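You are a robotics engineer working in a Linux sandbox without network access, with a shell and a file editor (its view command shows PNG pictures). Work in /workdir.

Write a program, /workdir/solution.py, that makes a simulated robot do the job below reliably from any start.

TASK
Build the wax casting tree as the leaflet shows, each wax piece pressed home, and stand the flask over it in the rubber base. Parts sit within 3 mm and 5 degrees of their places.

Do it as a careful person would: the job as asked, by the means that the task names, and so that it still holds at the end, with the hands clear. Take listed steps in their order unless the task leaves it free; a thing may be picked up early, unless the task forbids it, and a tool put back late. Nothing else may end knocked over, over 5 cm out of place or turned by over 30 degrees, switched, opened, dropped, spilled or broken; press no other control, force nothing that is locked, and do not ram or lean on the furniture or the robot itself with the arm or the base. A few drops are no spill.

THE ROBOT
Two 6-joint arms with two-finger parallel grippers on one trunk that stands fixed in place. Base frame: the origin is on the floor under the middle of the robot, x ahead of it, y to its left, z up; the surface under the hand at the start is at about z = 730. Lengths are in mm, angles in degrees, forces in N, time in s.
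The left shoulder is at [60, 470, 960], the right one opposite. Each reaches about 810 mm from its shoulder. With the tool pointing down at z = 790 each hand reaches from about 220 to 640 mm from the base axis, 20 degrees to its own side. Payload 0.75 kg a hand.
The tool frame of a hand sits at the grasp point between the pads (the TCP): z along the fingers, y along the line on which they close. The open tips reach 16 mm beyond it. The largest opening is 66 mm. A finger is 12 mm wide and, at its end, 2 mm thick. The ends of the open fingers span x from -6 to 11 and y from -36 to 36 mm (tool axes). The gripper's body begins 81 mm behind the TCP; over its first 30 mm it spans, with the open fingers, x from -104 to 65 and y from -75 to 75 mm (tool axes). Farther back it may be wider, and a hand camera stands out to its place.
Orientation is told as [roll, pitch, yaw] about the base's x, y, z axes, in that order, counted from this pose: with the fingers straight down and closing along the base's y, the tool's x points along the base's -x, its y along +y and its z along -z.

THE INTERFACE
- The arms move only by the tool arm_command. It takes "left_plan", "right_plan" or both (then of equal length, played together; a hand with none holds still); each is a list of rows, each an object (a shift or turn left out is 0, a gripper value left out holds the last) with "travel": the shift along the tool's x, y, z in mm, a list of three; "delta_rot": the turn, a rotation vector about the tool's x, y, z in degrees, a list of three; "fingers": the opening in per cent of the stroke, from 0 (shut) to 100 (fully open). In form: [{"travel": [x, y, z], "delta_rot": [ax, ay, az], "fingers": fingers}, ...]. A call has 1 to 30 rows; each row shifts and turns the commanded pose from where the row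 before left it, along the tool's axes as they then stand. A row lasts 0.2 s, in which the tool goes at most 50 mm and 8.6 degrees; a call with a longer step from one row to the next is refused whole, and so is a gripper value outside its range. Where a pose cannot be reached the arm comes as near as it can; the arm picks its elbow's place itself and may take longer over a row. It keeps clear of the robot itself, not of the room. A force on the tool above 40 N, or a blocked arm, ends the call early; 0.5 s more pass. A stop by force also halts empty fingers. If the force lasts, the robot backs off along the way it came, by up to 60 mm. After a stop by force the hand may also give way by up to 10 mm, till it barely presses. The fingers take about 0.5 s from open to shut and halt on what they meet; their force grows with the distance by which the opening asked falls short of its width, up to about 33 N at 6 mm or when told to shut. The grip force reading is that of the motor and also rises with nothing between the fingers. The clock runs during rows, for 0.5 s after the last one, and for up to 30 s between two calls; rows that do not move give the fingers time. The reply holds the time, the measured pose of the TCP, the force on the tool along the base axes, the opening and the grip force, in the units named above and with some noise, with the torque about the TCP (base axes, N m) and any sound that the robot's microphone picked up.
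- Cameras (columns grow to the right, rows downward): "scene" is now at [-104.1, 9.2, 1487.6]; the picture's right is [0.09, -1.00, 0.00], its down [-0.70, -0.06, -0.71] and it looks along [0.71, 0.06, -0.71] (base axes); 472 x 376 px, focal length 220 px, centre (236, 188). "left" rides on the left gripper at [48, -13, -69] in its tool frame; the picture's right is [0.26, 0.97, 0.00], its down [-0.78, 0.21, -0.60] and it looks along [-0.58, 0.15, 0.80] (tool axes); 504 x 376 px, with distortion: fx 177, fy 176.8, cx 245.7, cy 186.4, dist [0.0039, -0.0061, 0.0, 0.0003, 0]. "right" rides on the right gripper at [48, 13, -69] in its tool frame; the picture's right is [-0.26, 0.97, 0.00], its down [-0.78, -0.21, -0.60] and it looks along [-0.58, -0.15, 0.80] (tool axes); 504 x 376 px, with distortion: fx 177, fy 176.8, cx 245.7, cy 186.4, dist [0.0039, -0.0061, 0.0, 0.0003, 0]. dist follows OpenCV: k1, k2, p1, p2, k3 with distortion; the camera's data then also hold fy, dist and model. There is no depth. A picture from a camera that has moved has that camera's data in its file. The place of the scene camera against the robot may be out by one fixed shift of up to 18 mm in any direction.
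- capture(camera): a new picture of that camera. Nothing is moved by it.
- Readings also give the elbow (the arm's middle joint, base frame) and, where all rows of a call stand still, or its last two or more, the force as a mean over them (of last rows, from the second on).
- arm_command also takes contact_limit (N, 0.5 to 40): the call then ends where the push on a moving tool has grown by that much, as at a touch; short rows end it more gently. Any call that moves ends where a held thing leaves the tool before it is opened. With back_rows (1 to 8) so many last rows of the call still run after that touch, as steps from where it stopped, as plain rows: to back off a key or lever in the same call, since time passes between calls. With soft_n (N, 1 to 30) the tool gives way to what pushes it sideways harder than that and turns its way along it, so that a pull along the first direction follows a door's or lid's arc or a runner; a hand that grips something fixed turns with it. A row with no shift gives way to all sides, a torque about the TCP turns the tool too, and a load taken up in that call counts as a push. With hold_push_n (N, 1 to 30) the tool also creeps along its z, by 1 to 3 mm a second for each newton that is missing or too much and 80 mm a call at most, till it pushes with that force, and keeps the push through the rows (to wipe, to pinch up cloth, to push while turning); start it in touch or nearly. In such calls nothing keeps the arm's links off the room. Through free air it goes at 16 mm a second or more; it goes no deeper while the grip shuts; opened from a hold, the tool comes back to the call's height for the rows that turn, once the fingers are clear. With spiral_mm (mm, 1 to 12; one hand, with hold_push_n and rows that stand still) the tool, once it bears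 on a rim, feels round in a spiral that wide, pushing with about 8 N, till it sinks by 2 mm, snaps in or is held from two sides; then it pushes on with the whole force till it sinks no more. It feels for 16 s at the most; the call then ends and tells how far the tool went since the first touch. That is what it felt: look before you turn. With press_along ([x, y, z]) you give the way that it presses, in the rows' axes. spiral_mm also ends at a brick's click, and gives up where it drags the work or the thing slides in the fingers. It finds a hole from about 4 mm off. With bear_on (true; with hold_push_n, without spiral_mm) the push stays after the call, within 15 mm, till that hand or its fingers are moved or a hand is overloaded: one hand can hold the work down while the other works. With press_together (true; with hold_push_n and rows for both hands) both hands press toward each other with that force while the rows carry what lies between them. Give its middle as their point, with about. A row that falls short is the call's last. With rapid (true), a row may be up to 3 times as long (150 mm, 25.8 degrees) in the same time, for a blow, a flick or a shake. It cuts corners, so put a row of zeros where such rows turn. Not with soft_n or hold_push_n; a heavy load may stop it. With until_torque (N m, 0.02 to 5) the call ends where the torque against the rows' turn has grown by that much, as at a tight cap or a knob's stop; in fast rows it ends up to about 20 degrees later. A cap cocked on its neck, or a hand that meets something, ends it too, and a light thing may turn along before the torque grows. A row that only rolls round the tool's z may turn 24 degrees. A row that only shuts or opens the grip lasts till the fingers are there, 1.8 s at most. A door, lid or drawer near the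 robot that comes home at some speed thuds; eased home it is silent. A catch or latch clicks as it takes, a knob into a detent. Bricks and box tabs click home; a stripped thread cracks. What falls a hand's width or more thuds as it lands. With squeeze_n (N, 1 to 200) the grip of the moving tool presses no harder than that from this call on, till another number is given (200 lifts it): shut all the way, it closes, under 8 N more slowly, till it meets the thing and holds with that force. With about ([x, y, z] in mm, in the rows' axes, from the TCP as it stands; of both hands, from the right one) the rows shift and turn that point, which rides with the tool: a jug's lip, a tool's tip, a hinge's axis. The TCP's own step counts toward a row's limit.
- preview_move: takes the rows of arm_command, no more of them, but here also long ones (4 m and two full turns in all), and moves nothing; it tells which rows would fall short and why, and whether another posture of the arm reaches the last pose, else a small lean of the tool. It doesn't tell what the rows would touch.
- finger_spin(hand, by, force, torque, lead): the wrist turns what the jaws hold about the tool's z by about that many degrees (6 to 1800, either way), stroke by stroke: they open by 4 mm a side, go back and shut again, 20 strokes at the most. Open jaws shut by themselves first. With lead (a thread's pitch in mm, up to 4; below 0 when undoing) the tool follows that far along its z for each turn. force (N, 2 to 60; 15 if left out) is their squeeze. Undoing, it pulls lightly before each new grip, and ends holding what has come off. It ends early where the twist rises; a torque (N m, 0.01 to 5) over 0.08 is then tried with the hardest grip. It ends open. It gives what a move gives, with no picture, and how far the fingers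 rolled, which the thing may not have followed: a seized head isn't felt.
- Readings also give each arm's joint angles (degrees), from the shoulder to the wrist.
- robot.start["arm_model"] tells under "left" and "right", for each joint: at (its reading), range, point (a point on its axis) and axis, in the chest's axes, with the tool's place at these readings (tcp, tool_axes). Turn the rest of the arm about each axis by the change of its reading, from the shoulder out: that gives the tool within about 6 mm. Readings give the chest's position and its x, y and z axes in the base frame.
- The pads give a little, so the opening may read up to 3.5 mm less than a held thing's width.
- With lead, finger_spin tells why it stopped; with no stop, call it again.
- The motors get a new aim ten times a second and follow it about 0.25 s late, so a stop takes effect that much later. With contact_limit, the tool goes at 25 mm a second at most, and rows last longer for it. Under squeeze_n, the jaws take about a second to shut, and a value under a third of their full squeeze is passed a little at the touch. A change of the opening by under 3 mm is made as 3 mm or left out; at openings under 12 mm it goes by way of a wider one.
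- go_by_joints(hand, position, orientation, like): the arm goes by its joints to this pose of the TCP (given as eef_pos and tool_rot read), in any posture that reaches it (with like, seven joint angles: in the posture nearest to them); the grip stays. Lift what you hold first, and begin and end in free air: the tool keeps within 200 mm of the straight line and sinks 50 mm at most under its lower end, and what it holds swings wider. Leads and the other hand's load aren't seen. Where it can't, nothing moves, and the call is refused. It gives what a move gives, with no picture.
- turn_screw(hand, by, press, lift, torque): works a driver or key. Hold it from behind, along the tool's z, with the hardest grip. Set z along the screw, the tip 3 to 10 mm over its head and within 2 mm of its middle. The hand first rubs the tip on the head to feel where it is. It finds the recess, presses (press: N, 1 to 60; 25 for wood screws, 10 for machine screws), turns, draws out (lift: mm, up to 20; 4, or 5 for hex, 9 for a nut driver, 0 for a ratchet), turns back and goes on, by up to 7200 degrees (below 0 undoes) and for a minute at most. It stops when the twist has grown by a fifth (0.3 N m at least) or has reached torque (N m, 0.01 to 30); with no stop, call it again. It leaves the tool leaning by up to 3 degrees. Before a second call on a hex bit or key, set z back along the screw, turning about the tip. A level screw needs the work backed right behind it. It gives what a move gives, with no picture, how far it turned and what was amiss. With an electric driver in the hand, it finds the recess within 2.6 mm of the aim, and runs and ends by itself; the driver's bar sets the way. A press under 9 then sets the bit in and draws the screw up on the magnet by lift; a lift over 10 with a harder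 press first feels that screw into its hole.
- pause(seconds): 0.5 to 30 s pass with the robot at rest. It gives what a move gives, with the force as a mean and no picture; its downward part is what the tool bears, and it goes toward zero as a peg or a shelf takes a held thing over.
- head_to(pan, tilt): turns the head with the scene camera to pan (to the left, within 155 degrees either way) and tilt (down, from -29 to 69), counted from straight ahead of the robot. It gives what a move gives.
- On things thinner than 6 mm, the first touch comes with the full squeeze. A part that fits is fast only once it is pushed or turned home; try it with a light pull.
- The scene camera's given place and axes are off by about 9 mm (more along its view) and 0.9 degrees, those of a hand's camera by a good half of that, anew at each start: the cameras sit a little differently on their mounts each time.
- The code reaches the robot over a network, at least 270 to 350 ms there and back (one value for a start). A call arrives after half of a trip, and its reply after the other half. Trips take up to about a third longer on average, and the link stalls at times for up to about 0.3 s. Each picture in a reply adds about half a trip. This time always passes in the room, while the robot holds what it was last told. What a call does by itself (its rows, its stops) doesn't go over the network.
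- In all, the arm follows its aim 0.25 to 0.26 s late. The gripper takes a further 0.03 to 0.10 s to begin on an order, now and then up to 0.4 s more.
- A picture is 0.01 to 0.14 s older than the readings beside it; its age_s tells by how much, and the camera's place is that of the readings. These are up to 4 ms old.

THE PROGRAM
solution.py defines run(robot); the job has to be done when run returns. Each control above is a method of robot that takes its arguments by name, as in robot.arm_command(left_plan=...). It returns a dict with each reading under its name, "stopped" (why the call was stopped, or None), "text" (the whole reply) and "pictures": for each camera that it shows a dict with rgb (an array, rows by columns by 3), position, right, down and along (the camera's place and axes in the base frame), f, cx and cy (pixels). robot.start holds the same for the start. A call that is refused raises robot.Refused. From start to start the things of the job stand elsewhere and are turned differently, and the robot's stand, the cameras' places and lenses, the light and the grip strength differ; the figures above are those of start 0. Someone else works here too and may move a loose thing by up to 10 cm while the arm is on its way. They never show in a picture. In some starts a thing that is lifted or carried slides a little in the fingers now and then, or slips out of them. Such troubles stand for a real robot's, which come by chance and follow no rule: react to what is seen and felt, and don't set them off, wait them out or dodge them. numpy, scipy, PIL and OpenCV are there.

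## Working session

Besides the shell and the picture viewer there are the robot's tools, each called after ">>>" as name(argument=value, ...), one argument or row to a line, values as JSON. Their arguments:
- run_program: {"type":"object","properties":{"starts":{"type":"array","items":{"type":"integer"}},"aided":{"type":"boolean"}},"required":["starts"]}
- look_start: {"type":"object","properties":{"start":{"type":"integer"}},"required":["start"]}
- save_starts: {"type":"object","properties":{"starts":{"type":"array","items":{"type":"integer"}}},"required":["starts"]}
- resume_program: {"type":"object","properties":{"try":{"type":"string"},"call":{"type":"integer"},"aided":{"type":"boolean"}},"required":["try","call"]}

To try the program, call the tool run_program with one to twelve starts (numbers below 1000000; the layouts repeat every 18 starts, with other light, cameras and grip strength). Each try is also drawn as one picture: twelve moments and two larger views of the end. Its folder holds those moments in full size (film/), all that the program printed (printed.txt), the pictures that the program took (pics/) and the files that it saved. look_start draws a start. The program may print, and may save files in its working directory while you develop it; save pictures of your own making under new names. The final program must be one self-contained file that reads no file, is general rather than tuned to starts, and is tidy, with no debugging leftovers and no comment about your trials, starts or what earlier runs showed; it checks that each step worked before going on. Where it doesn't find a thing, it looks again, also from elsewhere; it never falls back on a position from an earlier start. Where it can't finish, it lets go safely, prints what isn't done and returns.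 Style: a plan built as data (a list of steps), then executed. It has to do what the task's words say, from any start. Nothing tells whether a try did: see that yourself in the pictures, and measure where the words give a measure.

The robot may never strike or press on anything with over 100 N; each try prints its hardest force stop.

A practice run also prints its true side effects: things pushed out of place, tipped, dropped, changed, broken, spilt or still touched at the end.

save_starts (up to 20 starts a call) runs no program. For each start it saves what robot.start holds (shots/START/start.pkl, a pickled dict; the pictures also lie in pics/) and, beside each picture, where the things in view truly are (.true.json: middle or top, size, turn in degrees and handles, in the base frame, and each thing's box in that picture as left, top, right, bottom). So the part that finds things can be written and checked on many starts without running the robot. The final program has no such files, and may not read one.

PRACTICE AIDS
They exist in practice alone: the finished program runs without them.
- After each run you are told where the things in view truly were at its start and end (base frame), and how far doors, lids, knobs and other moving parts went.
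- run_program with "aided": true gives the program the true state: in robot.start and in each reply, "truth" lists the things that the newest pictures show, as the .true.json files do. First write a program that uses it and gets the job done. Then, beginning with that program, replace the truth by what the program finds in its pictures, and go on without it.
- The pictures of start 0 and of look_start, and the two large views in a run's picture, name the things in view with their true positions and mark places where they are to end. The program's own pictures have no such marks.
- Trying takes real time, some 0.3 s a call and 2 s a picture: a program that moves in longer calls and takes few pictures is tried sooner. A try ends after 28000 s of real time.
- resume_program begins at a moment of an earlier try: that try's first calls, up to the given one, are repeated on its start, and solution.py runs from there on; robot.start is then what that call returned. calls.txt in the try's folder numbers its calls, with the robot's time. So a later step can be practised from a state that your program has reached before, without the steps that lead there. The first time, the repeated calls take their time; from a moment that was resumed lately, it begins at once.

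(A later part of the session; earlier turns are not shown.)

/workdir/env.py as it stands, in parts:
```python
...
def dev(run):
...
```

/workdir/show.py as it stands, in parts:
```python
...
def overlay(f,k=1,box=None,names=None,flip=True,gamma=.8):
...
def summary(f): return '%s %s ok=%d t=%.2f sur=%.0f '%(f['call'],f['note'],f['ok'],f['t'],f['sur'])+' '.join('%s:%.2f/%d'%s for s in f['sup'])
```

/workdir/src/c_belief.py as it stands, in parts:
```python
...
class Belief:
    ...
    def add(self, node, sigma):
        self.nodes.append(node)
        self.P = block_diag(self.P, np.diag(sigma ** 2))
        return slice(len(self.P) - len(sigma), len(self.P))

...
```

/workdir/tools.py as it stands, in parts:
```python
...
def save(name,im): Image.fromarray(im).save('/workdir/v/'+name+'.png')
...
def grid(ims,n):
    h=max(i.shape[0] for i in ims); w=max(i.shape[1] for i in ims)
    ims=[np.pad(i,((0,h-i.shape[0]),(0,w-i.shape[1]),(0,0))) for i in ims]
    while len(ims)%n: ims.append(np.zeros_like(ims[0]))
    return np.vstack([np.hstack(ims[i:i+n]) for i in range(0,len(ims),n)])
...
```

```bash
cd /workdir && cat xt.py xf.py dev.py; cat xk.py | head -80; cat runs/031_start24/trace.txt | cut -c1-220
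```

```text
# tracing (development only)
RESUME=None
START=int(os.getcwd().split('start')[-1].split('_')[0]) if 'start' in os.getcwd() else -1
FLASK_ONLY=()
def _plan(o,W):
    p=o(W)
    if START in FLASK_ONLY: p=p[:2]+p[-2:]
    DEV['plan']=p;DEV['W']=W
    return [(w,(lambda W,*a,i=i,f=f:_step(i,f,W,*a)),a) for i,(w,f,a) in enumerate(p)]
def _step(i,f,W,*a):
    DEV['step']=i;log('=== step',i,DEV['plan'][i][0],'cpu %.0f'%_tm.process_time())
    if 0<i<4 or i>7: stash(W)
    return f(W,*a)
hook('make_plan',_plan)
def _pick(o,W,m):
    g=m.grip;log('PICK',m.arm.name,m.body.name,'at',carry(inverse(W.board.world()),m.body.position).round(1),'tilt %.0f askew %d'%(angle_between(-g.hold[:3,2],EZ),g.askew),'to',m.seat.T[:3,3],'relay' if m.seat.parent is W.board else '','EDGE' if g.width>15 else '','LOW' if g.low else '','cpu %.0f'%_tm.process_time())
    DEV['m']=m;o(W,m);log(' held: gap %.1f slip'%m.arm.gap,_slip(m.arm),'F',m.arm.force.round(0))
def _slip(arm):
    b=arm.held;g=arm.move.grip;x=untwist(inverse(inverse(g.hold)@g.frame)@b.T@g.frame);x[3:]/=DEG;return x.round(1)
hook('pick',_pick)
def _shut(o,arm,body,grip):
    x=untwist(inverse(body.world()@grip.take)@arm.tool.world());x[3:]/=DEG
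    try: o(arm,body,grip)
    finally: log(' shut: off',x.round(1),'gap %.1f'%arm.gap,'F',arm.force.round(0))
hook('shut_on',_shut)
def _at(arm):
    m=DEV['m'];return rel(m.body,m.seat.world()@spin(m.turn))
def _study(o,W,arm,eyes,*a):
    DEV['note']='study';n=len(DEV['fits'])
    try: o(W,arm,eyes,*a)
    finally:
        b=DEV['m'].body;log('  study',''.join(str(int(f['ok'])) for f in DEV['fits'][n:]),'sup %.2f/%d f%.2f'%(b.support,b.samples,b.footing),'at',_at(arm),'sd',b.doubt(DEV['m'].seat.parent)[:3].round(2),'slip',_slip(arm) if arm.held else '')
hook('study',_study)
def _obs(o,W,arm,seat):
    ok=o(W,arm,seat);log('  observer',ok,carry(inverse(seat.world()),W.other(arm).camera.position).round(0),'own',carry(inverse(seat.world()),arm.camera.position).round(0));return ok
hook('post_observer',_obs)
def _tr(arm):
    if arm.held:
        m=DEV['m'];u=unit((m.seat.world()[:3,3]-arm.kinematics.shoulder)*[1,1,0]);d=m.body.position-m.seat.world()[:3,3]
        DEV.setdefault('tr',[]).append('(%.1f %.1f|%.1f|%.0f)'%(d@u,d@np.cross(EZ,u),_at(arm)[2],arm.force[2]))
def _flush(): t=' '.join(DEV.get('tr',[]));DEV['tr']=[];return t
def _nudge(o,arm,*a): o(arm,*a);_tr(arm)
hook('nudge',_nudge,Arm)
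def _press(o,arm,g,p,f,sway=0): o(arm,g,p,f,sway);DEV.setdefault('tr',[]).append('%d%s:'%(f,'~' if sway else ''));_tr(arm)
hook('press',_press,Arm)
def _lower(o,W,m,*a):
    r=None
    try: r=o(W,m,*a);return r
    finally: log('  lower',r,_flush())
hook('lower',_lower)
def _dip(o,W,m,e):
    _tr(m.arm);DEV['dip']=True
    try: return o(W,m,e)
    finally: DEV['dip']=False;log('  dip',_flush())
hook('hook_in',_dip)
def _slide(o,arm,*a,**k):
    o(arm,*a,**k)
    if DEV.get('dip'): _tr(arm);DEV['tr'].append('%.1f°'%np.hypot(*_at(arm)[3:5]))
hook('slide',_slide,Arm)
def _enter(o,m):
    r=None
    try: r=o(m);return r
    finally: log('  enter',r,_flush(),DEV['W'].sounds)
hook('enter',_enter)
def _push(o,W,m):
    try: o(W,m)
    finally: log('  push',_flush(),W.sounds)
hook('press_home',_push)
def _release(o,W,m):
    try: o(W,m)
    finally: log(' released',m.body.name,'at',rel(m.body,m.seat.world()),'sup %.2f/%d'%(m.body.support,m.body.samples),'base',rel(W.base,W.board.world()))
    stash(W)
hook('release',_release)
def _inspect(o,W,b,place):
    DEV['note']='inspect';r=o(W,b,place);log(' inspect',b.name,np.round(place),r,rel(b,W.board.world()),'world',b.middle.round(1),'sup %.2f/%d'%(b.support,b.samples));return r
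hook('inspect',_inspect)
def _confirm(o,W,arm,b):
    DEV['note']='confirm';T=b.world()
    try: o(W,arm,b)
    finally: log('  confirm',b.name,'sup %.2f/%d'%(b.support,b.samples),'moved',rel(b,T))
hook('confirm',_confirm)
def _init(o,s,*a): o(s,*a);log('  TROUBLE',a[0] if a else '')
Trouble.__init__=lambda s,*a:_init(Exception.__init__,s,*a)
_job=run
def run(robot):
    if not RESUME: return _job(robot)
    DEV['base']=int(RESUME.split('_')[-1][:-4]);W,DEV['plan'],first=unstash(robot,RESUME);DEV['W']=W
    for i,(w,f,a) in list(enumerate(DEV['plan']))[first:]:
        _step(i,f,W,*a)
# tracing (development only)
RESUME=None
START=int(os.getcwd().split('start')[-1].split('_')[0]) if 'start' in os.getcwd() else -1
FLASK_ONLY=()
def _plan(o,W):
    p=o(W)
    if START in FLASK_ONLY: p=p[:2]+p[-2:]
    DEV['plan']=p;DEV['W']=W
    return [(w,(lambda W,*a,i=i,f=f:_step(i,f,W,*a)),a) for i,(w,f,a) in enumerate(p)]
def _step(i,f,W,*a):
    DEV['step']=i;log('=== step',i,DEV['plan'][i][0],'cpu %.0f'%_tm.process_time())
    if 0<i<4 or i>7: stash(W)
    return f(W,*a)
hook('make_plan',_plan)
def _pick(o,W,m):
    g=m.grip;log('PICK',m.arm.name,m.body.name,'at',carry(inverse(W.board.world()),m.body.position).round(1),'tilt %.0f askew %d'%(angle_between(-g.hold[:3,2],EZ),g.askew),'to',m.seat.T[:3,3],'relay' if m.seat.parent is W.board else '','EDGE' if g.width>15 else '','LOW' if g.low else '','cpu %.0f'%_tm.process_time())
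    DEV['m']=m;o(W,m);log(' held: gap %.1f slip'%m.arm.gap,_slip(m.arm),'F',m.arm.force.round(0))
def _slip(arm):
    b=arm.held;g=arm.move.grip;x=untwist(inverse(inverse(g.hold)@g.frame)@b.T@g.frame);x[3:]/=DEG;return x.round(1)
hook('pick',_pick)
def _shut(o,arm,body,grip):
    x=untwist(inverse(body.world()@grip.take)@arm.tool.world());x[3:]/=DEG
    try: o(arm,body,grip)
    finally: log(' shut: off',x.round(1),'gap %.1f'%arm.gap,'F',arm.force.round(0))
hook('shut_on',_shut)
def _at(arm):
    m=DEV['m'];return rel(m.body,m.seat.world()@spin(m.turn))
def _study(o,W,arm,eyes,*a):
    DEV['note']='study';n=len(DEV['fits'])
    try: o(W,arm,eyes,*a)
    finally:
        b=DEV['m'].body;log('  study',''.join(str(int(f['ok'])) for f in DEV['fits'][n:]),'sup %.2f/%d f%.2f'%(b.support,b.samples,b.footing),'at',_at(arm),'sd',b.doubt(DEV['m'].seat.parent)[:3].round(2),'slip',_slip(arm) if arm.held else '')
hook('study',_study)
def _obs(o,W,arm,seat):
    ok=o(W,arm,seat);log('  observer',ok,carry(inverse(seat.world()),W.other(arm).camera.position).round(0),'own',carry(inverse(seat.world()),arm.camera.position).round(0));return ok
hook('post_observer',_obs)
def _tr(arm):
    if arm.held:
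        m=DEV['m'];u=unit((m.seat.world()[:3,3]-arm.kinematics.shoulder)*[1,1,0]);d=m.body.position-m.seat.world()[:3,3]
        DEV.setdefault('tr',[]).append('(%.1f %.1f|%.1f|%.0f)'%(d@u,d@np.cross(EZ,u),_at(arm)[2],arm.force[2]))
def _flush(): t=' '.join(DEV.get('tr',[]));DEV['tr']=[];return t
def _nudge(o,arm,*a): o(arm,*a);_tr(arm)
hook('nudge',_nudge,Arm)
def _press(o,arm,g,p,f,sway=0): o(arm,g,p,f,sway);DEV.setdefault('tr',[]).append('%d%s:'%(f,'~' if sway else ''));_tr(arm)
hook('press',_press,Arm)
def _lower(o,W,m,*a):
    r=None
    try: r=o(W,m,*a);return r
    finally: log('  lower',r,_flush())
hook('lower',_lower)
def _dip(o,W,m,e):
    _tr(m.arm);DEV['dip']=True
    try: return o(W,m,e)
    finally: DEV['dip']=False;log('  dip',_flush())
hook('hook_in',_dip)
def _slide(o,arm,*a,**k):
    o(arm,*a,**k)
    if DEV.get('dip'): _tr(arm);DEV['tr'].append('%.1f°'%np.hypot(*_at(arm)[3:5]))
hook('slide',_slide,Arm)
def _enter(o,m):
    r=None
    try: r=o(m);return r
    finally: log('  enter',r,_flush(),DEV['W'].sounds)
hook('enter',_enter)
def _push(o,W,m):
    try: o(W,m)
    finally: log('  push',_flush(),W.sounds)
hook('press_home',_push)
def _release(o,W,m):
    try: o(W,m)
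    finally: log(' released',m.body.name,'at',rel(m.body,m.seat.world()),'sup %.2f/%d'%(m.body.support,m.body.samples),'base',rel(W.base,W.board.world()))
    stash(W)
hook('release',_release)
def _inspect(o,W,b,place):
    DEV['note']='inspect';r=o(W,b,place);log(' inspect',b.name,np.round(place),r,rel(b,W.board.world()),'world',b.middle.round(1),'sup %.2f/%d'%(b.support,b.samples));return r
hook('inspect',_inspect)
def _confirm(o,W,arm,b):
    DEV['note']='confirm';T=b.world()
    try: o(W,arm,b)
    finally: log('  confirm',b.name,'sup %.2f/%d'%(b.support,b.samples),'moved',rel(b,T))
hook('confirm',_confirm)
def _init(o,s,*a): o(s,*a);log('  TROUBLE',a[0] if a else '')
Trouble.__init__=lambda s,*a:_init(Exception.__init__,s,*a)
_job=run
def run(robot):
    if not RESUME: return _job(robot)
    DEV['base']=int(RESUME.split('_')[-1][:-4]);W,DEV['plan'],first=unstash(robot,RESUME);DEV['W']=W
    for i,(w,f,a) in list(enumerate(DEV['plan']))[first:]:
        _step(i,f,W,*a)
# flask trials with injected belief errors
def _trials(W,name,seats):
    seat=seats[0];m=plan_step(W,name,seats);pick(W,m);arm=m.arm
    travel(W,arm,arm.exact(m.goal(seat.rise)));eyes=[W.other(arm),arm] if post_observer(W,arm,seat) else [arm];study(W,arm,eyes)
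    out=unit((seat.world()[:3,3]-arm.kinematics.shoulder)*[1,1,0]);side=np.cross(EZ,out);T0=seat.T.copy()
    for e in [(0,0),(1.5,0),(-1.5,0),(0,1.5),(0,-1.5)]:
        log('TRIAL',e)
        seat.T=shift(*(e[0]*out+e[1]*side))@T0;hook_in(W,m,eyes);enter(m);seat.T=T0;arm.slacken();study(W,arm,eyes)
        log('RESULT',e,np.round(m.miss(),1),_slip(arm));arm.slide(shift(z=26-m.miss()[1])@arm.tool.world(),4)
        for _ in range(3):
            if m.miss()[1]<16: arm.nudge(m.body.position,np.array([0,0,6.]),np.array([.3,.3,1]))
        study(W,arm,eyes)
    hook_in(W,m,eyes);log(sink(W,m,eyes));release(W,m)
def _plan2(o,W):
    p=o(W);a=DEV['plan'][-2][2]
    return p[:2]+[('trials',_trials,a)]+p[-1:]
hook('make_plan',_plan2)

# ---- development wrapper (never part of the final program)
import pickle as _pk, traceback as _tb, time as _tm
np.set_printoptions(suppress=True,precision=2,linewidth=160)
DEV={'log':[],'fits':[],'note':''}
class _Tap:
    def __init__(s,r): s._r=r;s.start=r.start;s.Refused=r.Refused;DEV['log'].append(('start',{},r.start))
    def __getattr__(s,n):
        def f(**k):
            o=getattr(s._r,n)(**k);DEV['log'].append((n,k,o));DEV['t']=o.get('time_s',DEV.get('t',0))
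            if o.get('truth'): DEV['truth']=o['truth']
            if n=='arm_command':
                ex=[l for l in o['text'].split('\n') if l and not l.startswith(('left_','right_','time','chest','head','right joints allow','left joints allow','stops so'))]
                if ex or o['stopped']: print('  ! call',len(DEV['log'])-1,o['stopped'],ex)
            return o
        return f
_fit=View.fit
def _fit2(s,wanted,scene,rng,needed=()):
    t=_tm.process_time();ok=_fit(s,wanted,scene,rng,needed);t=_tm.process_time()-t
    pts=[]
    for o in s.outlines(wanted,scene):
        P,m,_=s.linearize(o,inverse(s.camera.world())@o.body.world());e,w=s.edges(P,m,o.contrast,1.5);pts.append((o.body.name,P.astype(np.float32),(w*(np.abs(e)<1)).astype(np.float16)))
    call=max([i for i,l in enumerate(DEV['log']) if any(p['rgb'] is s.rgb for p in l[2].get('pictures',{}).values())],default=-1)
    DEV['fits'].append(dict(call=call,rgb=s.rgb,ok=ok,pts=pts,note=DEV['note'],t=t,sur=getattr(s,'surprise',0),cam=s.camera.world(),sup=[(b.name,round(float(b.support),2),int(b.samples)) for b in wanted if b.samples],poses=[(b.name,b.world()) for b in scene]))
    return ok
View.fit=_fit2
_run=run
def run(robot):
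    try: _run(_Tap(robot))
    except Exception: print(_tb.format_exc()[-1500:])
    rgb=[];ids={}
    class P(_pk.Pickler):
        def persistent_id(s,o):
            if isinstance(o,np.ndarray) and o.dtype==np.uint8 and o.ndim==3:
                if id(o) not in ids: ids[id(o)]=len(rgb);rgb.append(o)
                return ids[id(o)]
    with open('dev.pkl','wb') as f: P(f).dump({k:DEV[k] for k in ('log','fits')})
    for i in range(0,len(rgb),60): np.savez('rgb_%d.npz'%(i//60),*rgb[i:i+60])
# shared experiment helpers (development only)
import os, pickle, types
def log(*a):
    with open('trace.txt','a') as f: print('[%d %.0fs]'%(ncall(),DEV.get('t',0)),*a,file=f)
def ncall(): return len(DEV['log'])-1+DEV.get('base',0)
def rel(a,T):
    x=untwist(inverse(T)@a.world());x[3:]/=DEG;return x.round(1)
def _named():
    g=globals();d={'class:'+k:v for k,v in g.items() if isinstance(v,(type,types.FunctionType)) and v.__module__==World.__module__}
    d.update({'shape:'+k:v for k,v in SHAPES.items()});d.update({'f%d'%i:v for i,v in enumerate(FINGERS+FINGER_COVERS+[HOUSING,LINK])});d['PARKED']=PARKED;return d
def stash(W):
    ids={id(v):k for k,v in _named().items()};ids[id(W.robot)]='robot'
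    class P(pickle.Pickler):
        def persistent_id(s,o): return ids.get(id(o))
    with open('st_%d.pkl'%ncall(),'wb') as f: P(f).dump((W,DEV['plan'],DEV['step']))
    log('STASH')
def unstash(robot,path):
    d={**_named(),'robot':robot}
    class U(pickle.Unpickler):
        def persistent_load(s,k): return d[k]
    return U(open(path,'rb')).load()
def hook(name,f,owner=None):
    if owner: o=getattr(owner,name);setattr(owner,name,lambda *a,**k:f(o,*a,**k))
    else: o=globals()[name];globals()[name]=lambda *a,**k:f(o,*a,**k)
[0 0s] === step 0 find the board cpu 1
[11 32s] === step 1 find the tiers and the flask cpu 7
[11 32s] STASH
[16 49s]  inspect flask [  41. -282.   70.] True [  35.9 -279.6   -1.3   -1.2    0.1 -172.1] world [ 611.  -263.5  813.2] sup 0.76/154
[22 68s]  inspect green [-112.   50.   13.] True [-134.3  -20.7    1.7  -64.2  -23.9 -126.7] world [454.5  11.2 758.9] sup 0.83/227
[28 91s]  inspect red [  45. -132.   13.] True [  31.1 -131.     0.4   -0.1   -0.6 -162.8] world [ 607.4 -109.1  762.9] sup 0.68/378
[28 91s] PICK right flask at [  38.1 -279.8    0.3] tilt 55 askew 0 to [0. 0. 8.]    cpu 19
[30 99s]   confirm flask sup 0.62/56 moved [-0.3 -0.6 -0.7 -0.2 -0.2 -0. ]
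[32 103s]   confirm flask sup 0.67/110 moved [0.4 0.2 0.8 0.  0.1 0. ]
[34 107s]   confirm flask sup 0.58/171 moved [-0.4 -0.2 -0.2  0.   0.   0.1]
[40 118s]  shut: off [ 0.6  0.6 -0.2 -0.4  0.1  0.2] gap 3.2 F [12. -0. -0.]
[42 121s]   study 000 sup 0.02/221 f1.00 at [-222.6  172.5   14.8   -0.2   -0.6   53.5] sd [20.11 33.77  5.66] slip [ 0.3  0.  -0.2 -0.1  0.  -0. ]
[42 121s]  held: gap 3.2 slip [ 0.3  0.  -0.2 -0.1  0.  -0. ] F [-0.  1. -5.]
[45 138s]   observer True [ -1. 175.  87.] own [-74. -55. 286.]
[47 138s]   study 11 sup 0.46/135 f1.00 at [-26.2 -32.  144.3 -13.   11.2  -0.3] sd [0.51 0.36 0.34] slip [  1.2   0.5  -4.1  -2.9 -15.9  -0.7]
[47 138s] TRIAL (0, 0)
[47 138s]   TROUBLE the right arm cannot reach
[47 138s]   dip (32.8 -24.9|144.3|-0)
```

```bash
cd /workdir && ls runs/031_start24 runs/031_start24/film | head -60; cat runs/031_start24/printed.txt | cut -c1-250 | head -30; grep -h -A8 "PICK.*flask" runs/0{26,27,28,29,30,31}*/trace.txt | grep -E "PICK|held|study" | cut -c1-200; cat show.py env.py tools.py | head -80
```

```text
runs/031_start24:
calls.txt
dev.pkl
film
film.png
pics
printed.txt
rgb_0.npz
solution.py
st_11.pkl
trace.txt

runs/031_start24/film:
00_0s.png
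01_12s.png
02_26s.png
03_37s.png
04_49s.png
05_61s.png
06_77s.png
07_91s.png
08_112s.png
09_130s.png
10_156s.png
11_168s.png
Done: find the board.
Done: find the tiers and the flask.
Giving up: the right arm cannot reach. Not done: trials; take the hands clear.
[489 1067s] PICK right flask at [-174.     8.7    0.3] tilt 20 askew 0 to [0. 0. 8.]    cpu 104
[498 1089s]   study [(498, 1, 5)] sup 0.56/184 at [173.  -62.3  12.   -3.   -2.1  20.4] sd [0.4  0.43 0.29] slip [-1.   0.3 -0.3  3.9 -0.8 -1. ]
[498 1089s]  held: gap 2.3 slip [-1.   0.3 -0.3  3.9 -0.8 -1. ] F [-3. -2. -8.]
[503 1109s]   study [(502, 1, 5), (503, 1, 3)] sup 0.48/184 at [  2.1   0.1 145.9   0.1  -0.3  -0.5] sd [0.29 0.32 0.25] slip [-0.8  0.4 -0.4  3.7 -0.6 -1.2]
[543 1251s] PICK right flask at [-158.1   18.7    0.3] tilt 20 askew 0 to [0. 0. 8.]    cpu 111
[556 1285s]   study [(556, 1, 9)] sup 0.67/184 at [-149.9  -66.2   14.7   -1.8   -1.2 -108.2] sd [0.44 0.51 0.26] slip [ 0.1 -0.5  1.4 -2.4 -0.2  1.9]
[556 1285s]  held: gap 2.0 slip [ 0.1 -0.5  1.4 -2.4 -0.2  1.9] F [ 0. -1. -6.]
[561 1302s]   study [(560, 1, 8), (561, 1, 5)] sup 0.55/141 at [ -0.5   0.6 148.    0.1  -0.1  -0. ] sd [0.47 0.24 0.24] slip [ 0.6 -0.2  0.3 -2.9  0.2  2.1]
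[460 1023s] PICK right flask at [  -4.6 -198.8   -0.4] tilt 20 askew 0 to [0. 0. 8.]    cpu 128
[471 1052s]   study [(471, 1, 6)] sup 0.43/109 at [-93.9 180.5  14.6   1.4  -3.   64.4] sd [0.5  0.45 0.31] slip [-2.3  0.1  0.3  3.1 -1.1  0.9]
[471 1052s]  held: gap 2.4 slip [-2.3  0.1  0.3  3.1 -1.1  0.9] F [ 1.  1. -6.]
[476 1072s]   study [(475, 1, 9), (476, 1, 7)] sup 0.55/188 at [  0.4   2.4 142.5   0.4  -0.2  -0.2] sd [0.35 0.29 0.23] slip [-2.2  0.4  0.7  3.8 -1.2  0.8]
[810 1643s] PICK right flask at [-126.2   45.9    1. ] tilt 20 askew 0 to [0. 0. 8.]    cpu 241
[821 1668s]   study [(821, 1, 5)] sup 0.52/129 at [131.7  26.2  14.7  -0.2   0.5 -31.1] sd [0.24 0.32 0.33] slip [-0.5  0.5  1.  -0.4 -1.3  1. ]
[821 1668s]  held: gap 1.7 slip [-0.5  0.5  1.  -0.4 -1.3  1. ] F [ 0.  0. -6.]
[826 1684s]   study [(825, 1, 5), (826, 1, 6)] sup 0.46/145 at [  1.5   0.  146.3  -0.3  -0.5   0. ] sd [0.36 0.4  0.23] slip [-0.6  0.7  1.1 -0.6 -1.3  1.2]
[28 87s] PICK right flask at [  38.6 -280.     0.7] tilt 50 askew 0 to [0. 0. 8.]    cpu 18
[31 95s] PICK right flask at [  -4.9 -196.8   -3.4] tilt 20 askew 0 to [0. 0. 8.]    cpu 21
[41 118s]   study 1 sup 0.45/134 f1.00 at [-93.2 176.3  12.4  -0.3  -1.7  62. ] sd [0.67 0.51 0.46] slip [-0.2  0.1 -0.   1.1  0.1  0. ]
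[41 118s]  held: gap 2.9 slip [-0.2  0.1 -0.   1.1  0.1  0. ] F [-3. -2. -6.]
[45 132s]   study 11 sup 0.48/174 f1.00 at [ -0.1  -0.3 144.8   0.2  -0.    0.8] sd [0.35 0.35 0.3 ] slip [-0.6  0.1 -0.6  1.4 -0.2  1.1]
[28 85s] PICK right flask at [  38.6 -280.2    0.6] tilt 50 askew 0 to [0. 0. 8.]    cpu 19
[40 114s]   study 1 sup 0.45/276 f1.00 at [280.2  36.7  14.9   0.7   0.1 -84.9] sd [0.93 0.52 0.57] slip [-0.7  0.4 -1.  -1.1 -0.3 -2.3]
[40 114s]  held: gap 2.6 slip [-0.7  0.4 -1.  -1.1 -0.3 -2.3] F [ 6.  4. -6.]
[44 127s]   study 11 sup 0.51/246 f1.00 at [ -2.5  -2.7 149.1  -0.2   1.   -0.3] sd [0.32 0.41 0.33] slip [-1.1  0.5 -1.  -0.2 -0.7 -2.7]
[30 95s] PICK right flask at [-107.6    5.1    0.9] tilt 20 askew 0 to [0. 0. 8.]    cpu 19
[43 126s]   study 1 sup 0.65/115 f1.00 at [ 72.2 -79.7  15.6  -0.1   0.7  20.3] sd [0.44 0.29 0.31] slip [-0.1  0.1 -0.7  1.5 -0.4  0.3]
[43 126s]  held: gap 3.2 slip [-0.1  0.1 -0.7  1.5 -0.4  0.3] F [-0. -2. -6.]
[47 138s]   study 11 sup 0.61/191 f1.00 at [ -1.7  -1.6 145.8  -0.3   0.4  -0.2] sd [0.3  0.33 0.28] slip [-0.1  0.4 -0.7  1.7 -0.4  0. ]
[28 88s] PICK right flask at [  39.2 -280.     0.7] tilt 50 askew 0 to [0. 0. 8.]    cpu 20
[39 116s]   study 1 sup 0.47/265 f1.00 at [278.9  36.8  15.2   0.4  -0.1 -83.8] sd [1.02 0.51 0.57] slip [-0.9  0.4 -1.2 -0.2 -0.1 -2.2]
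[39 116s]  held: gap 2.6 slip [-0.9  0.4 -1.2 -0.2 -0.1 -2.2] F [-2.  0. -6.]
[43 130s]   study 11 sup 0.58/249 f1.00 at [ -3.6  -5.6 148.6  -1.3   1.2  -0. ] sd [0.32 0.38 0.31] slip [-1.   0.6 -1.6  1.6 -0.3 -2.3]
[37 116s] PICK right flask at [-132.6  -20.5   -0. ] tilt 20 askew 0 to [0. 0. 8.]    cpu 24
[49 146s]   study 1 sup 0.54/112 f1.00 at [124.8 -56.6  14.6  -2.4   2.1  25.7] sd [0.42 0.39 0.35] slip [-2.3  0.1 -0.4  3.5 -0.5  0.5]
[49 146s]  held: gap 2.4 slip [-2.3  0.1 -0.4  3.5 -0.5  0.5] F [-0. -2. -6.]
[53 158s]   study 101010 sup 0.13/205 f1.00 at [ -2.   -0.7 151.5   0.1   1.    3.3] sd [0.44 0.49 0.5 ] slip [-3.8 -0.4  1.7  3.3 -1.8  4. ]
[30 94s] PICK right flask at [  39.  -280.2    0.3] tilt 55 askew 0 to [0. 0. 8.]    cpu 18
[41 119s]   study 11 sup 0.42/187 f1.00 at [-107.   265.6   11.4    3.1   -1.3   19.7] sd [1.2  0.73 0.68] slip [-0.6 -0.1 -3.6 -1.1  2.9 -3.7]
[41 119s]  held: gap 2.8 slip [-0.6 -0.1 -3.6 -1.1  2.9 -3.7] F [ 7.  1. -7.]
[46 135s]   study 111111 sup 0.34/191 f1.00 at [ -4.6  -1.9 145.8  -1.9   4.4  -3.1] sd [0.47 0.35 0.29] slip [-6.9 -0.6 -1.6 -1.2 -1.2 -6.9]
[30 96s] PICK right flask at [  17.8 -156.    -0.8] tilt 48 askew 0 to [0. 0. 8.]    cpu 18
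[41 121s]   study 1 sup 0.54/164 f1.00 at [128.1 102.   12.8   3.9   1.2 -28.4] sd [0.59 0.46 0.43] slip [-0.8 -0.2 -0.1 -0.9 -4.1  0. ]
[41 121s]  held: gap 3.5 slip [-0.8 -0.2 -0.1 -0.9 -4.1  0. ] F [ 0.  2. -5.]
[46 138s]   study 11 sup 0.57/161 f1.00 at [ -1.5   1.3 135.9   0.8   0.2  -1. ] sd [0.32 0.33 0.24] slip [-0.9 -0.3 -0.8 -0.7 -4.9 -1.3]
[28 91s] PICK right flask at [  38.1 -279.8    0.3] tilt 55 askew 0 to [0. 0. 8.]    cpu 19
[42 121s]   study 000 sup 0.02/221 f1.00 at [-222.6  172.5   14.8   -0.2   -0.6   53.5] sd [20.11 33.77  5.66] slip [ 0.3  0.  -0.2 -0.1  0.  -0. ]
[42 121s]  held: gap 3.2 slip [ 0.3  0.  -0.2 -0.1  0.  -0. ] F [-0.  1. -5.]
[47 138s]   study 11 sup 0.46/135 f1.00 at [-26.2 -32.  144.3 -13.   11.2  -0.3] sd [0.51 0.36 0.34] slip [  1.2   0.5  -4.1  -2.9 -15.9  -0.7]
[31 103s] PICK right flask at [  17.7 -156.5   -0. ] tilt 48 askew 0 to [0. 0. 8.]    cpu 20
[42 131s]   study 1 sup 0.55/234 f1.00 at [-54.4 151.   12.8   0.   -2.2  42.8] sd [0.54 0.4  0.36] slip [-0.   0.5 -1.2  1.2 -1.  -2.7]
[42 131s]  held: gap 2.9 slip [-0.   0.5 -1.2  1.2 -1.  -2.7] F [ 2.  0. -6.]
[47 150s]   study 101111 sup 0.38/281 f1.00 at [  8.7 -19.7 140.3  -7.   -3.2   4.6] sd [0.33 0.24 0.26] slip [-0.2  0.4 -1.9  4.6 -8.1  1.6]
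from env import *
def overlay(f,k=1,box=None,names=None,flip=True,gamma=.8):
    im=(255*(f['rgb']/255)**gamma).astype(np.uint8);im=cv2.resize(im,None,fx=k,fy=k,interpolation=cv2.INTER_CUBIC)
    for n,P,w in f['pts']:
        if names is not None and n not in names: continue
        for p,x in zip(P,w): cv2.circle(im,tuple(np.round(((p+.5)*k-.5)*8).astype(int).tolist()),4 if k<2 else 6,(0,255,255) if x>.4 else (255,0,255),-1,cv2.LINE_AA,3)
    if box is not None:
        im=np.pad(im,((600,600),(600,600),(0,0)));b=(np.array(box)*k+600).astype(int);im=im[b[1]:b[3],b[0]:b[2]]
    im=rot(im) if flip and f['rgb'].shape[1]>480 else np.ascontiguousarray(im)
    cv2.putText(im,'%s %s %s'%(f['call'],f['note'],'' if f['ok'] else 'FAIL'),(4,14),0,.45,(255,255,255))
    return im
def around(f,name,k=3,r=60,**kw):
    P=[p for n,p,w in f['pts'] if n==name];c=max(P,key=len).mean(0) if P else np.array([246,215])
    return overlay(f,k,np.r_[c-r,c+r].round(),**kw)
def summary(f): return '%s %s ok=%d t=%.2f sur=%.0f '%(f['call'],f['note'],f['ok'],f['t'],f['sur'])+' '.join('%s:%.2f/%d'%s for s in f['sup'])
import glob,pickle,sys,time
exec(''.join(open(f).read() for f in sorted(glob.glob('/workdir/src/*.py'))))
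from tools import up,save,grid,plot,rot,rd
np.set_printoptions(suppress=True,precision=2,linewidth=160)
def dev(run):
    path=(glob.glob(f'/workdir/runs/{run}/dev.pkl') or glob.glob(f'/workdir/runs/{run}*/dev.pkl'))[0];Z={};C={}
    class U(pickle.Unpickler):
        def persistent_load(s,i):
            if i not in C:
                if i//60 not in Z: Z[i//60]=np.load(path[:-7]+'rgb_%d.npz'%(i//60))
                C[i]=Z[i//60]['arr_%d'%(i%60)]
            return C[i]
    return U(open(path,'rb')).load()
def toolpose(r,h): return pose(Rotation.from_euler('xyz',r[h+'_tool_rot'],degrees=True).as_matrix()@TOOL_DOWN,r[h+'_eef_pos'])
def series(D,h):
    S=D['log'][0][2];K=Kinematics(S['arm_model'][h],np.array(S['chest position']));C=toolpose(S,h);out=[]
    for i,(n,k,r) in enumerate(D['log']):
        if n!='arm_command' or h+'_plan' not in k: continue
        for row in k[h+'_plan']: C=C@twist(np.r_[np.round(row.get('travel',[0]*3),1),np.radians(row.get('delta_rot',[0]*3))])
        raw=np.array(r[h+'_joint angles'])[JOINTS];q=K.polish(raw,toolpose(r,h));c=K.polish(K.solve(C)[0],C)
        T,P,A=K.chain(q);tau=np.cross(A,T[:3,3]-P)@r[h+'_force']/1000+A@r[h+'_torque']
        if r['stopped']: C=toolpose(r,h)
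        out.append(dict(i=i,t=r['time_s'],raw=raw,q=q,c=c,tau=tau,F=np.array(r[h+'_force']),p=T[:3,3]))
    return {k:np.array([o[k] for o in out]) for k in out[0]}
def series2(D,h):
    S=D['log'][0][2];K=Kinematics(S['arm_model'][h],np.array(S['chest position']));C=toolpose(S,h);out=[]
    for i,(n,k,r) in enumerate(D['log']):
        if h+'_eef_pos' not in r: continue
        for row in k.get(h+'_plan',[]): C=C@twist(np.r_[np.round(row.get('travel',[0]*3),1),np.radians(row.get('delta_rot',[0]*3))])
        raw=np.array(r[h+'_joint angles'])[JOINTS];q=K.polish(raw,toolpose(r,h));c=K.polish(K.solve(C)[0],C)
        T,P,A=K.chain(q);F=np.array(r.get(h+'_mean force',r[h+'_force']));M=np.array(r[h+'_torque']);Jv=np.cross(A,P[4]-P)/1000
        if r.get('stopped'): C=toolpose(r,h)
        out.append(dict(i=i,t=r['time_s'],raw=raw,q=q,c=c,tau=Jv@F+A@M,F=F,M=M,p=T[:3,3],Jv=Jv,A=A))
    return {k:np.array([o[k] for o in out]) for k in out[0]}
_x=open('/workdir/xk_old.py').read();exec(_x[_x.index('def _named'):_x.index('def spiral')])
class Rb: pass
SURV={1:2444,3:2019,4:2149,10:1827,17:2026}
def survey(s): return unstash(Rb(),'survey_%d'%SURV[s])
import pickle, json, numpy as np, cv2
from PIL import Image
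def load(s): return pickle.load(open(f'/workdir/shots/{s}/start.pkl','rb'))
def truth(s):
    return json.load(open(f'/workdir/shots/{s}/pics/000_scene.true.json'))['things']
def up(im,k,box=None):
    if box: im=im[box[1]:box[3],box[0]:box[2]]
    return cv2.resize(im,None,fx=k,fy=k,interpolation=cv2.INTER_CUBIC)
def save(name,im): Image.fromarray(im).save('/workdir/v/'+name+'.png')
def rot(im): return np.ascontiguousarray(im[::-1,::-1])
def rd(p): return np.array(Image.open(p).convert('RGB'))
def grid(ims,n):
    h=max(i.shape[0] for i in ims); w=max(i.shape[1] for i in ims)
    ims=[np.pad(i,((0,h-i.shape[0]),(0,w-i.shape[1]),(0,0))) for i in ims]
    while len(ims)%n: ims.append(np.zeros_like(ims[0]))
    return np.vstack([np.hstack(ims[i:i+n]) for i in range(0,len(ims),n)])
def plot(series,w=500,h=260,title='',line=True):
    im=np.full((h,w,3),255,np.uint8)
    X=np.concatenate([s[0] for s in series]);Y=np.concatenate([s[1] for s in series])
    x0,x1,y0,y1=X.min(),X.max()+1e-9,Y.min(),Y.max()+1e-9
    f=lambda x,y:(int(45+(x-x0)/(x1-x0)*(w-55)),int(h-20-(y-y0)/(y1-y0)*(h-40)))
    for y in np.linspace(y0,y1,5):
        cv2.line(im,f(x0,y),f(x1,y),(225,225,225));cv2.putText(im,'%.2f'%y,(0,f(x0,y)[1]),0,.38,(0,0,0))
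    for x in np.linspace(x0,x1,5): cv2.putText(im,'%.1f'%x,(f(x,y0)[0]-15,h-5),0,.38,(0,0,0))
    for s,c in zip(series,[(220,0,0),(0,0,220),(0,150,0),(200,0,200),(0,160,160),(160,120,0)]*5):
        P=[f(x,y) for x,y in zip(*s)]
        for p in P: cv2.circle(im,p,2,c,-1)
```

```bash
cd /workdir && export OMP_NUM_THREADS=1 OPENBLAS_NUM_THREADS=1 && cat > t74.py <<'E'
from show import *
D=dev('031_start24')
F=[f for f in D['fits'] if f['call']>=34]
for f in F: print(summary(f))
ims=[overlay(f,1,names=['flask']) for f in F]
seen=set();L=[]
for f,im in zip(F,ims):
    if f['call'] in seen: continue
    seen.add(f['call']);L.append(im)
save('a',grid(L,3))
for i,(n,k,r) in enumerate(D['log']):
    if i>=38 and n=='arm_command':
        print(i,r['time_s'],list(k)[0],len(list(k.values())[0]),r['right_eef_pos'],r['right_tool_rot'],r['right_finger_gap'],r['right_force'],r['right_torque'],r.get('heard'))
E
python3 t74.py
```

```text
34 confirm ok=1 t=0.48 sur=0 board:0.50/8 flask:0.58/171
42 study ok=0 t=0.46 sur=0 flask:0.05/172
42 study ok=0 t=0.44 sur=0 flask:0.05/200
42 study ok=0 t=0.47 sur=0 board:0.12/16 flask:0.02/221 green:0.00/43
46 study ok=1 t=0.62 sur=0 board:0.78/239 base:0.78/81 leaf:0.94/17 flask:0.49/183 green:0.71/217 red:0.12/127
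47 study ok=1 t=0.37 sur=0 flask:0.46/135
38 113.9 right_plan 3 [651.6, -281.6, 888.1] [5.3, -56.2, 64.4] 28.0 [11.3, 0.7, -1.1] [-0.01, 0.1, 0.18] None
39 115.4 right_plan 3 [650.4, -281.6, 886.0] [5.5, -56.2, 64.2] 28.0 [13.8, 0.1, -1.1] [-0.02, 0.13, 0.25] None
40 117.5 right_plan 5 [651.3, -281.8, 886.6] [5.2, -56.3, 64.3] 3.2 [10.2, -0.6, 0.3] [0.0, 0.08, 0.28] None
41 120.7 right_plan 11 [650.2, -281.4, 908.0] [5.4, -56.2, 64.6] 3.2 [0.1, 0.6, -4.7] [-0.04, -0.12, 0.03] None
43 130.0 right_plan 30 [581.1, -33.4, 1053.5] [3.2, -55.2, 11.2] 2.4 [-13.4, -15.2, -7.0] [-0.25, 0.29, -0.12] None
44 132.2 right_plan 6 [582.9, -30.8, 1029.8] [1.0, -53.6, 13.1] 2.4 [2.3, 2.4, -1.8] [-0.06, -0.18, 0.18] None
45 138.3 left_plan 25 [583.8, -32.1, 1028.4] [1.0, -53.6, 12.7] 2.4 [4.4, 5.2, -0.7] [-0.13, 0.12, 0.04] None
48 145.8 right_plan 20 [439.2, -177.9, 924.8] [-0.4, -57.0, 13.0] 2.4 [2.8, 3.3, -2.4] [-0.08, 0.33, 0.15] None
49 149.4 right_plan 14 [438.4, -180.1, 899.8] [-1.4, -57.0, 13.7] 2.4 [0.2, -1.0, -3.9] [-0.14, 0.09, -0.07] None
50 151.3 right_plan 5 [438.2, -180.7, 899.9] [-2.6, -57.2, 15.1] 2.4 [2.7, 2.9, -0.8] [-0.06, 0.32, 0.12] None
51 153.2 right_plan 4 [438.3, -182.3, 899.0] [-2.5, -57.0, 14.5] 12.4 [1.2, 0.0, -2.0] [0.07, 0.15, 0.18] None
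52 156.3 right_plan 11 [437.9, -183.5, 934.8] [-3.3, -57.3, 15.2] 12.4 [-0.8, -2.6, 1.3] [0.15, 0.21, 0.16] None
53 162.0 left_plan 24 [438.1, -183.2, 935.1] [-3.4, -57.4, 15.2] 12.4 [0.3, -1.9, 0.6] [0.11, 0.14, 0.16] None
54 167.7 right_plan 23 [451.8, -469.9, 989.9] [0.7, -13.1, -0.2] 12.4 [-5.0, 0.2, 0.3] [0.01, 0.31, 0.02] None
```

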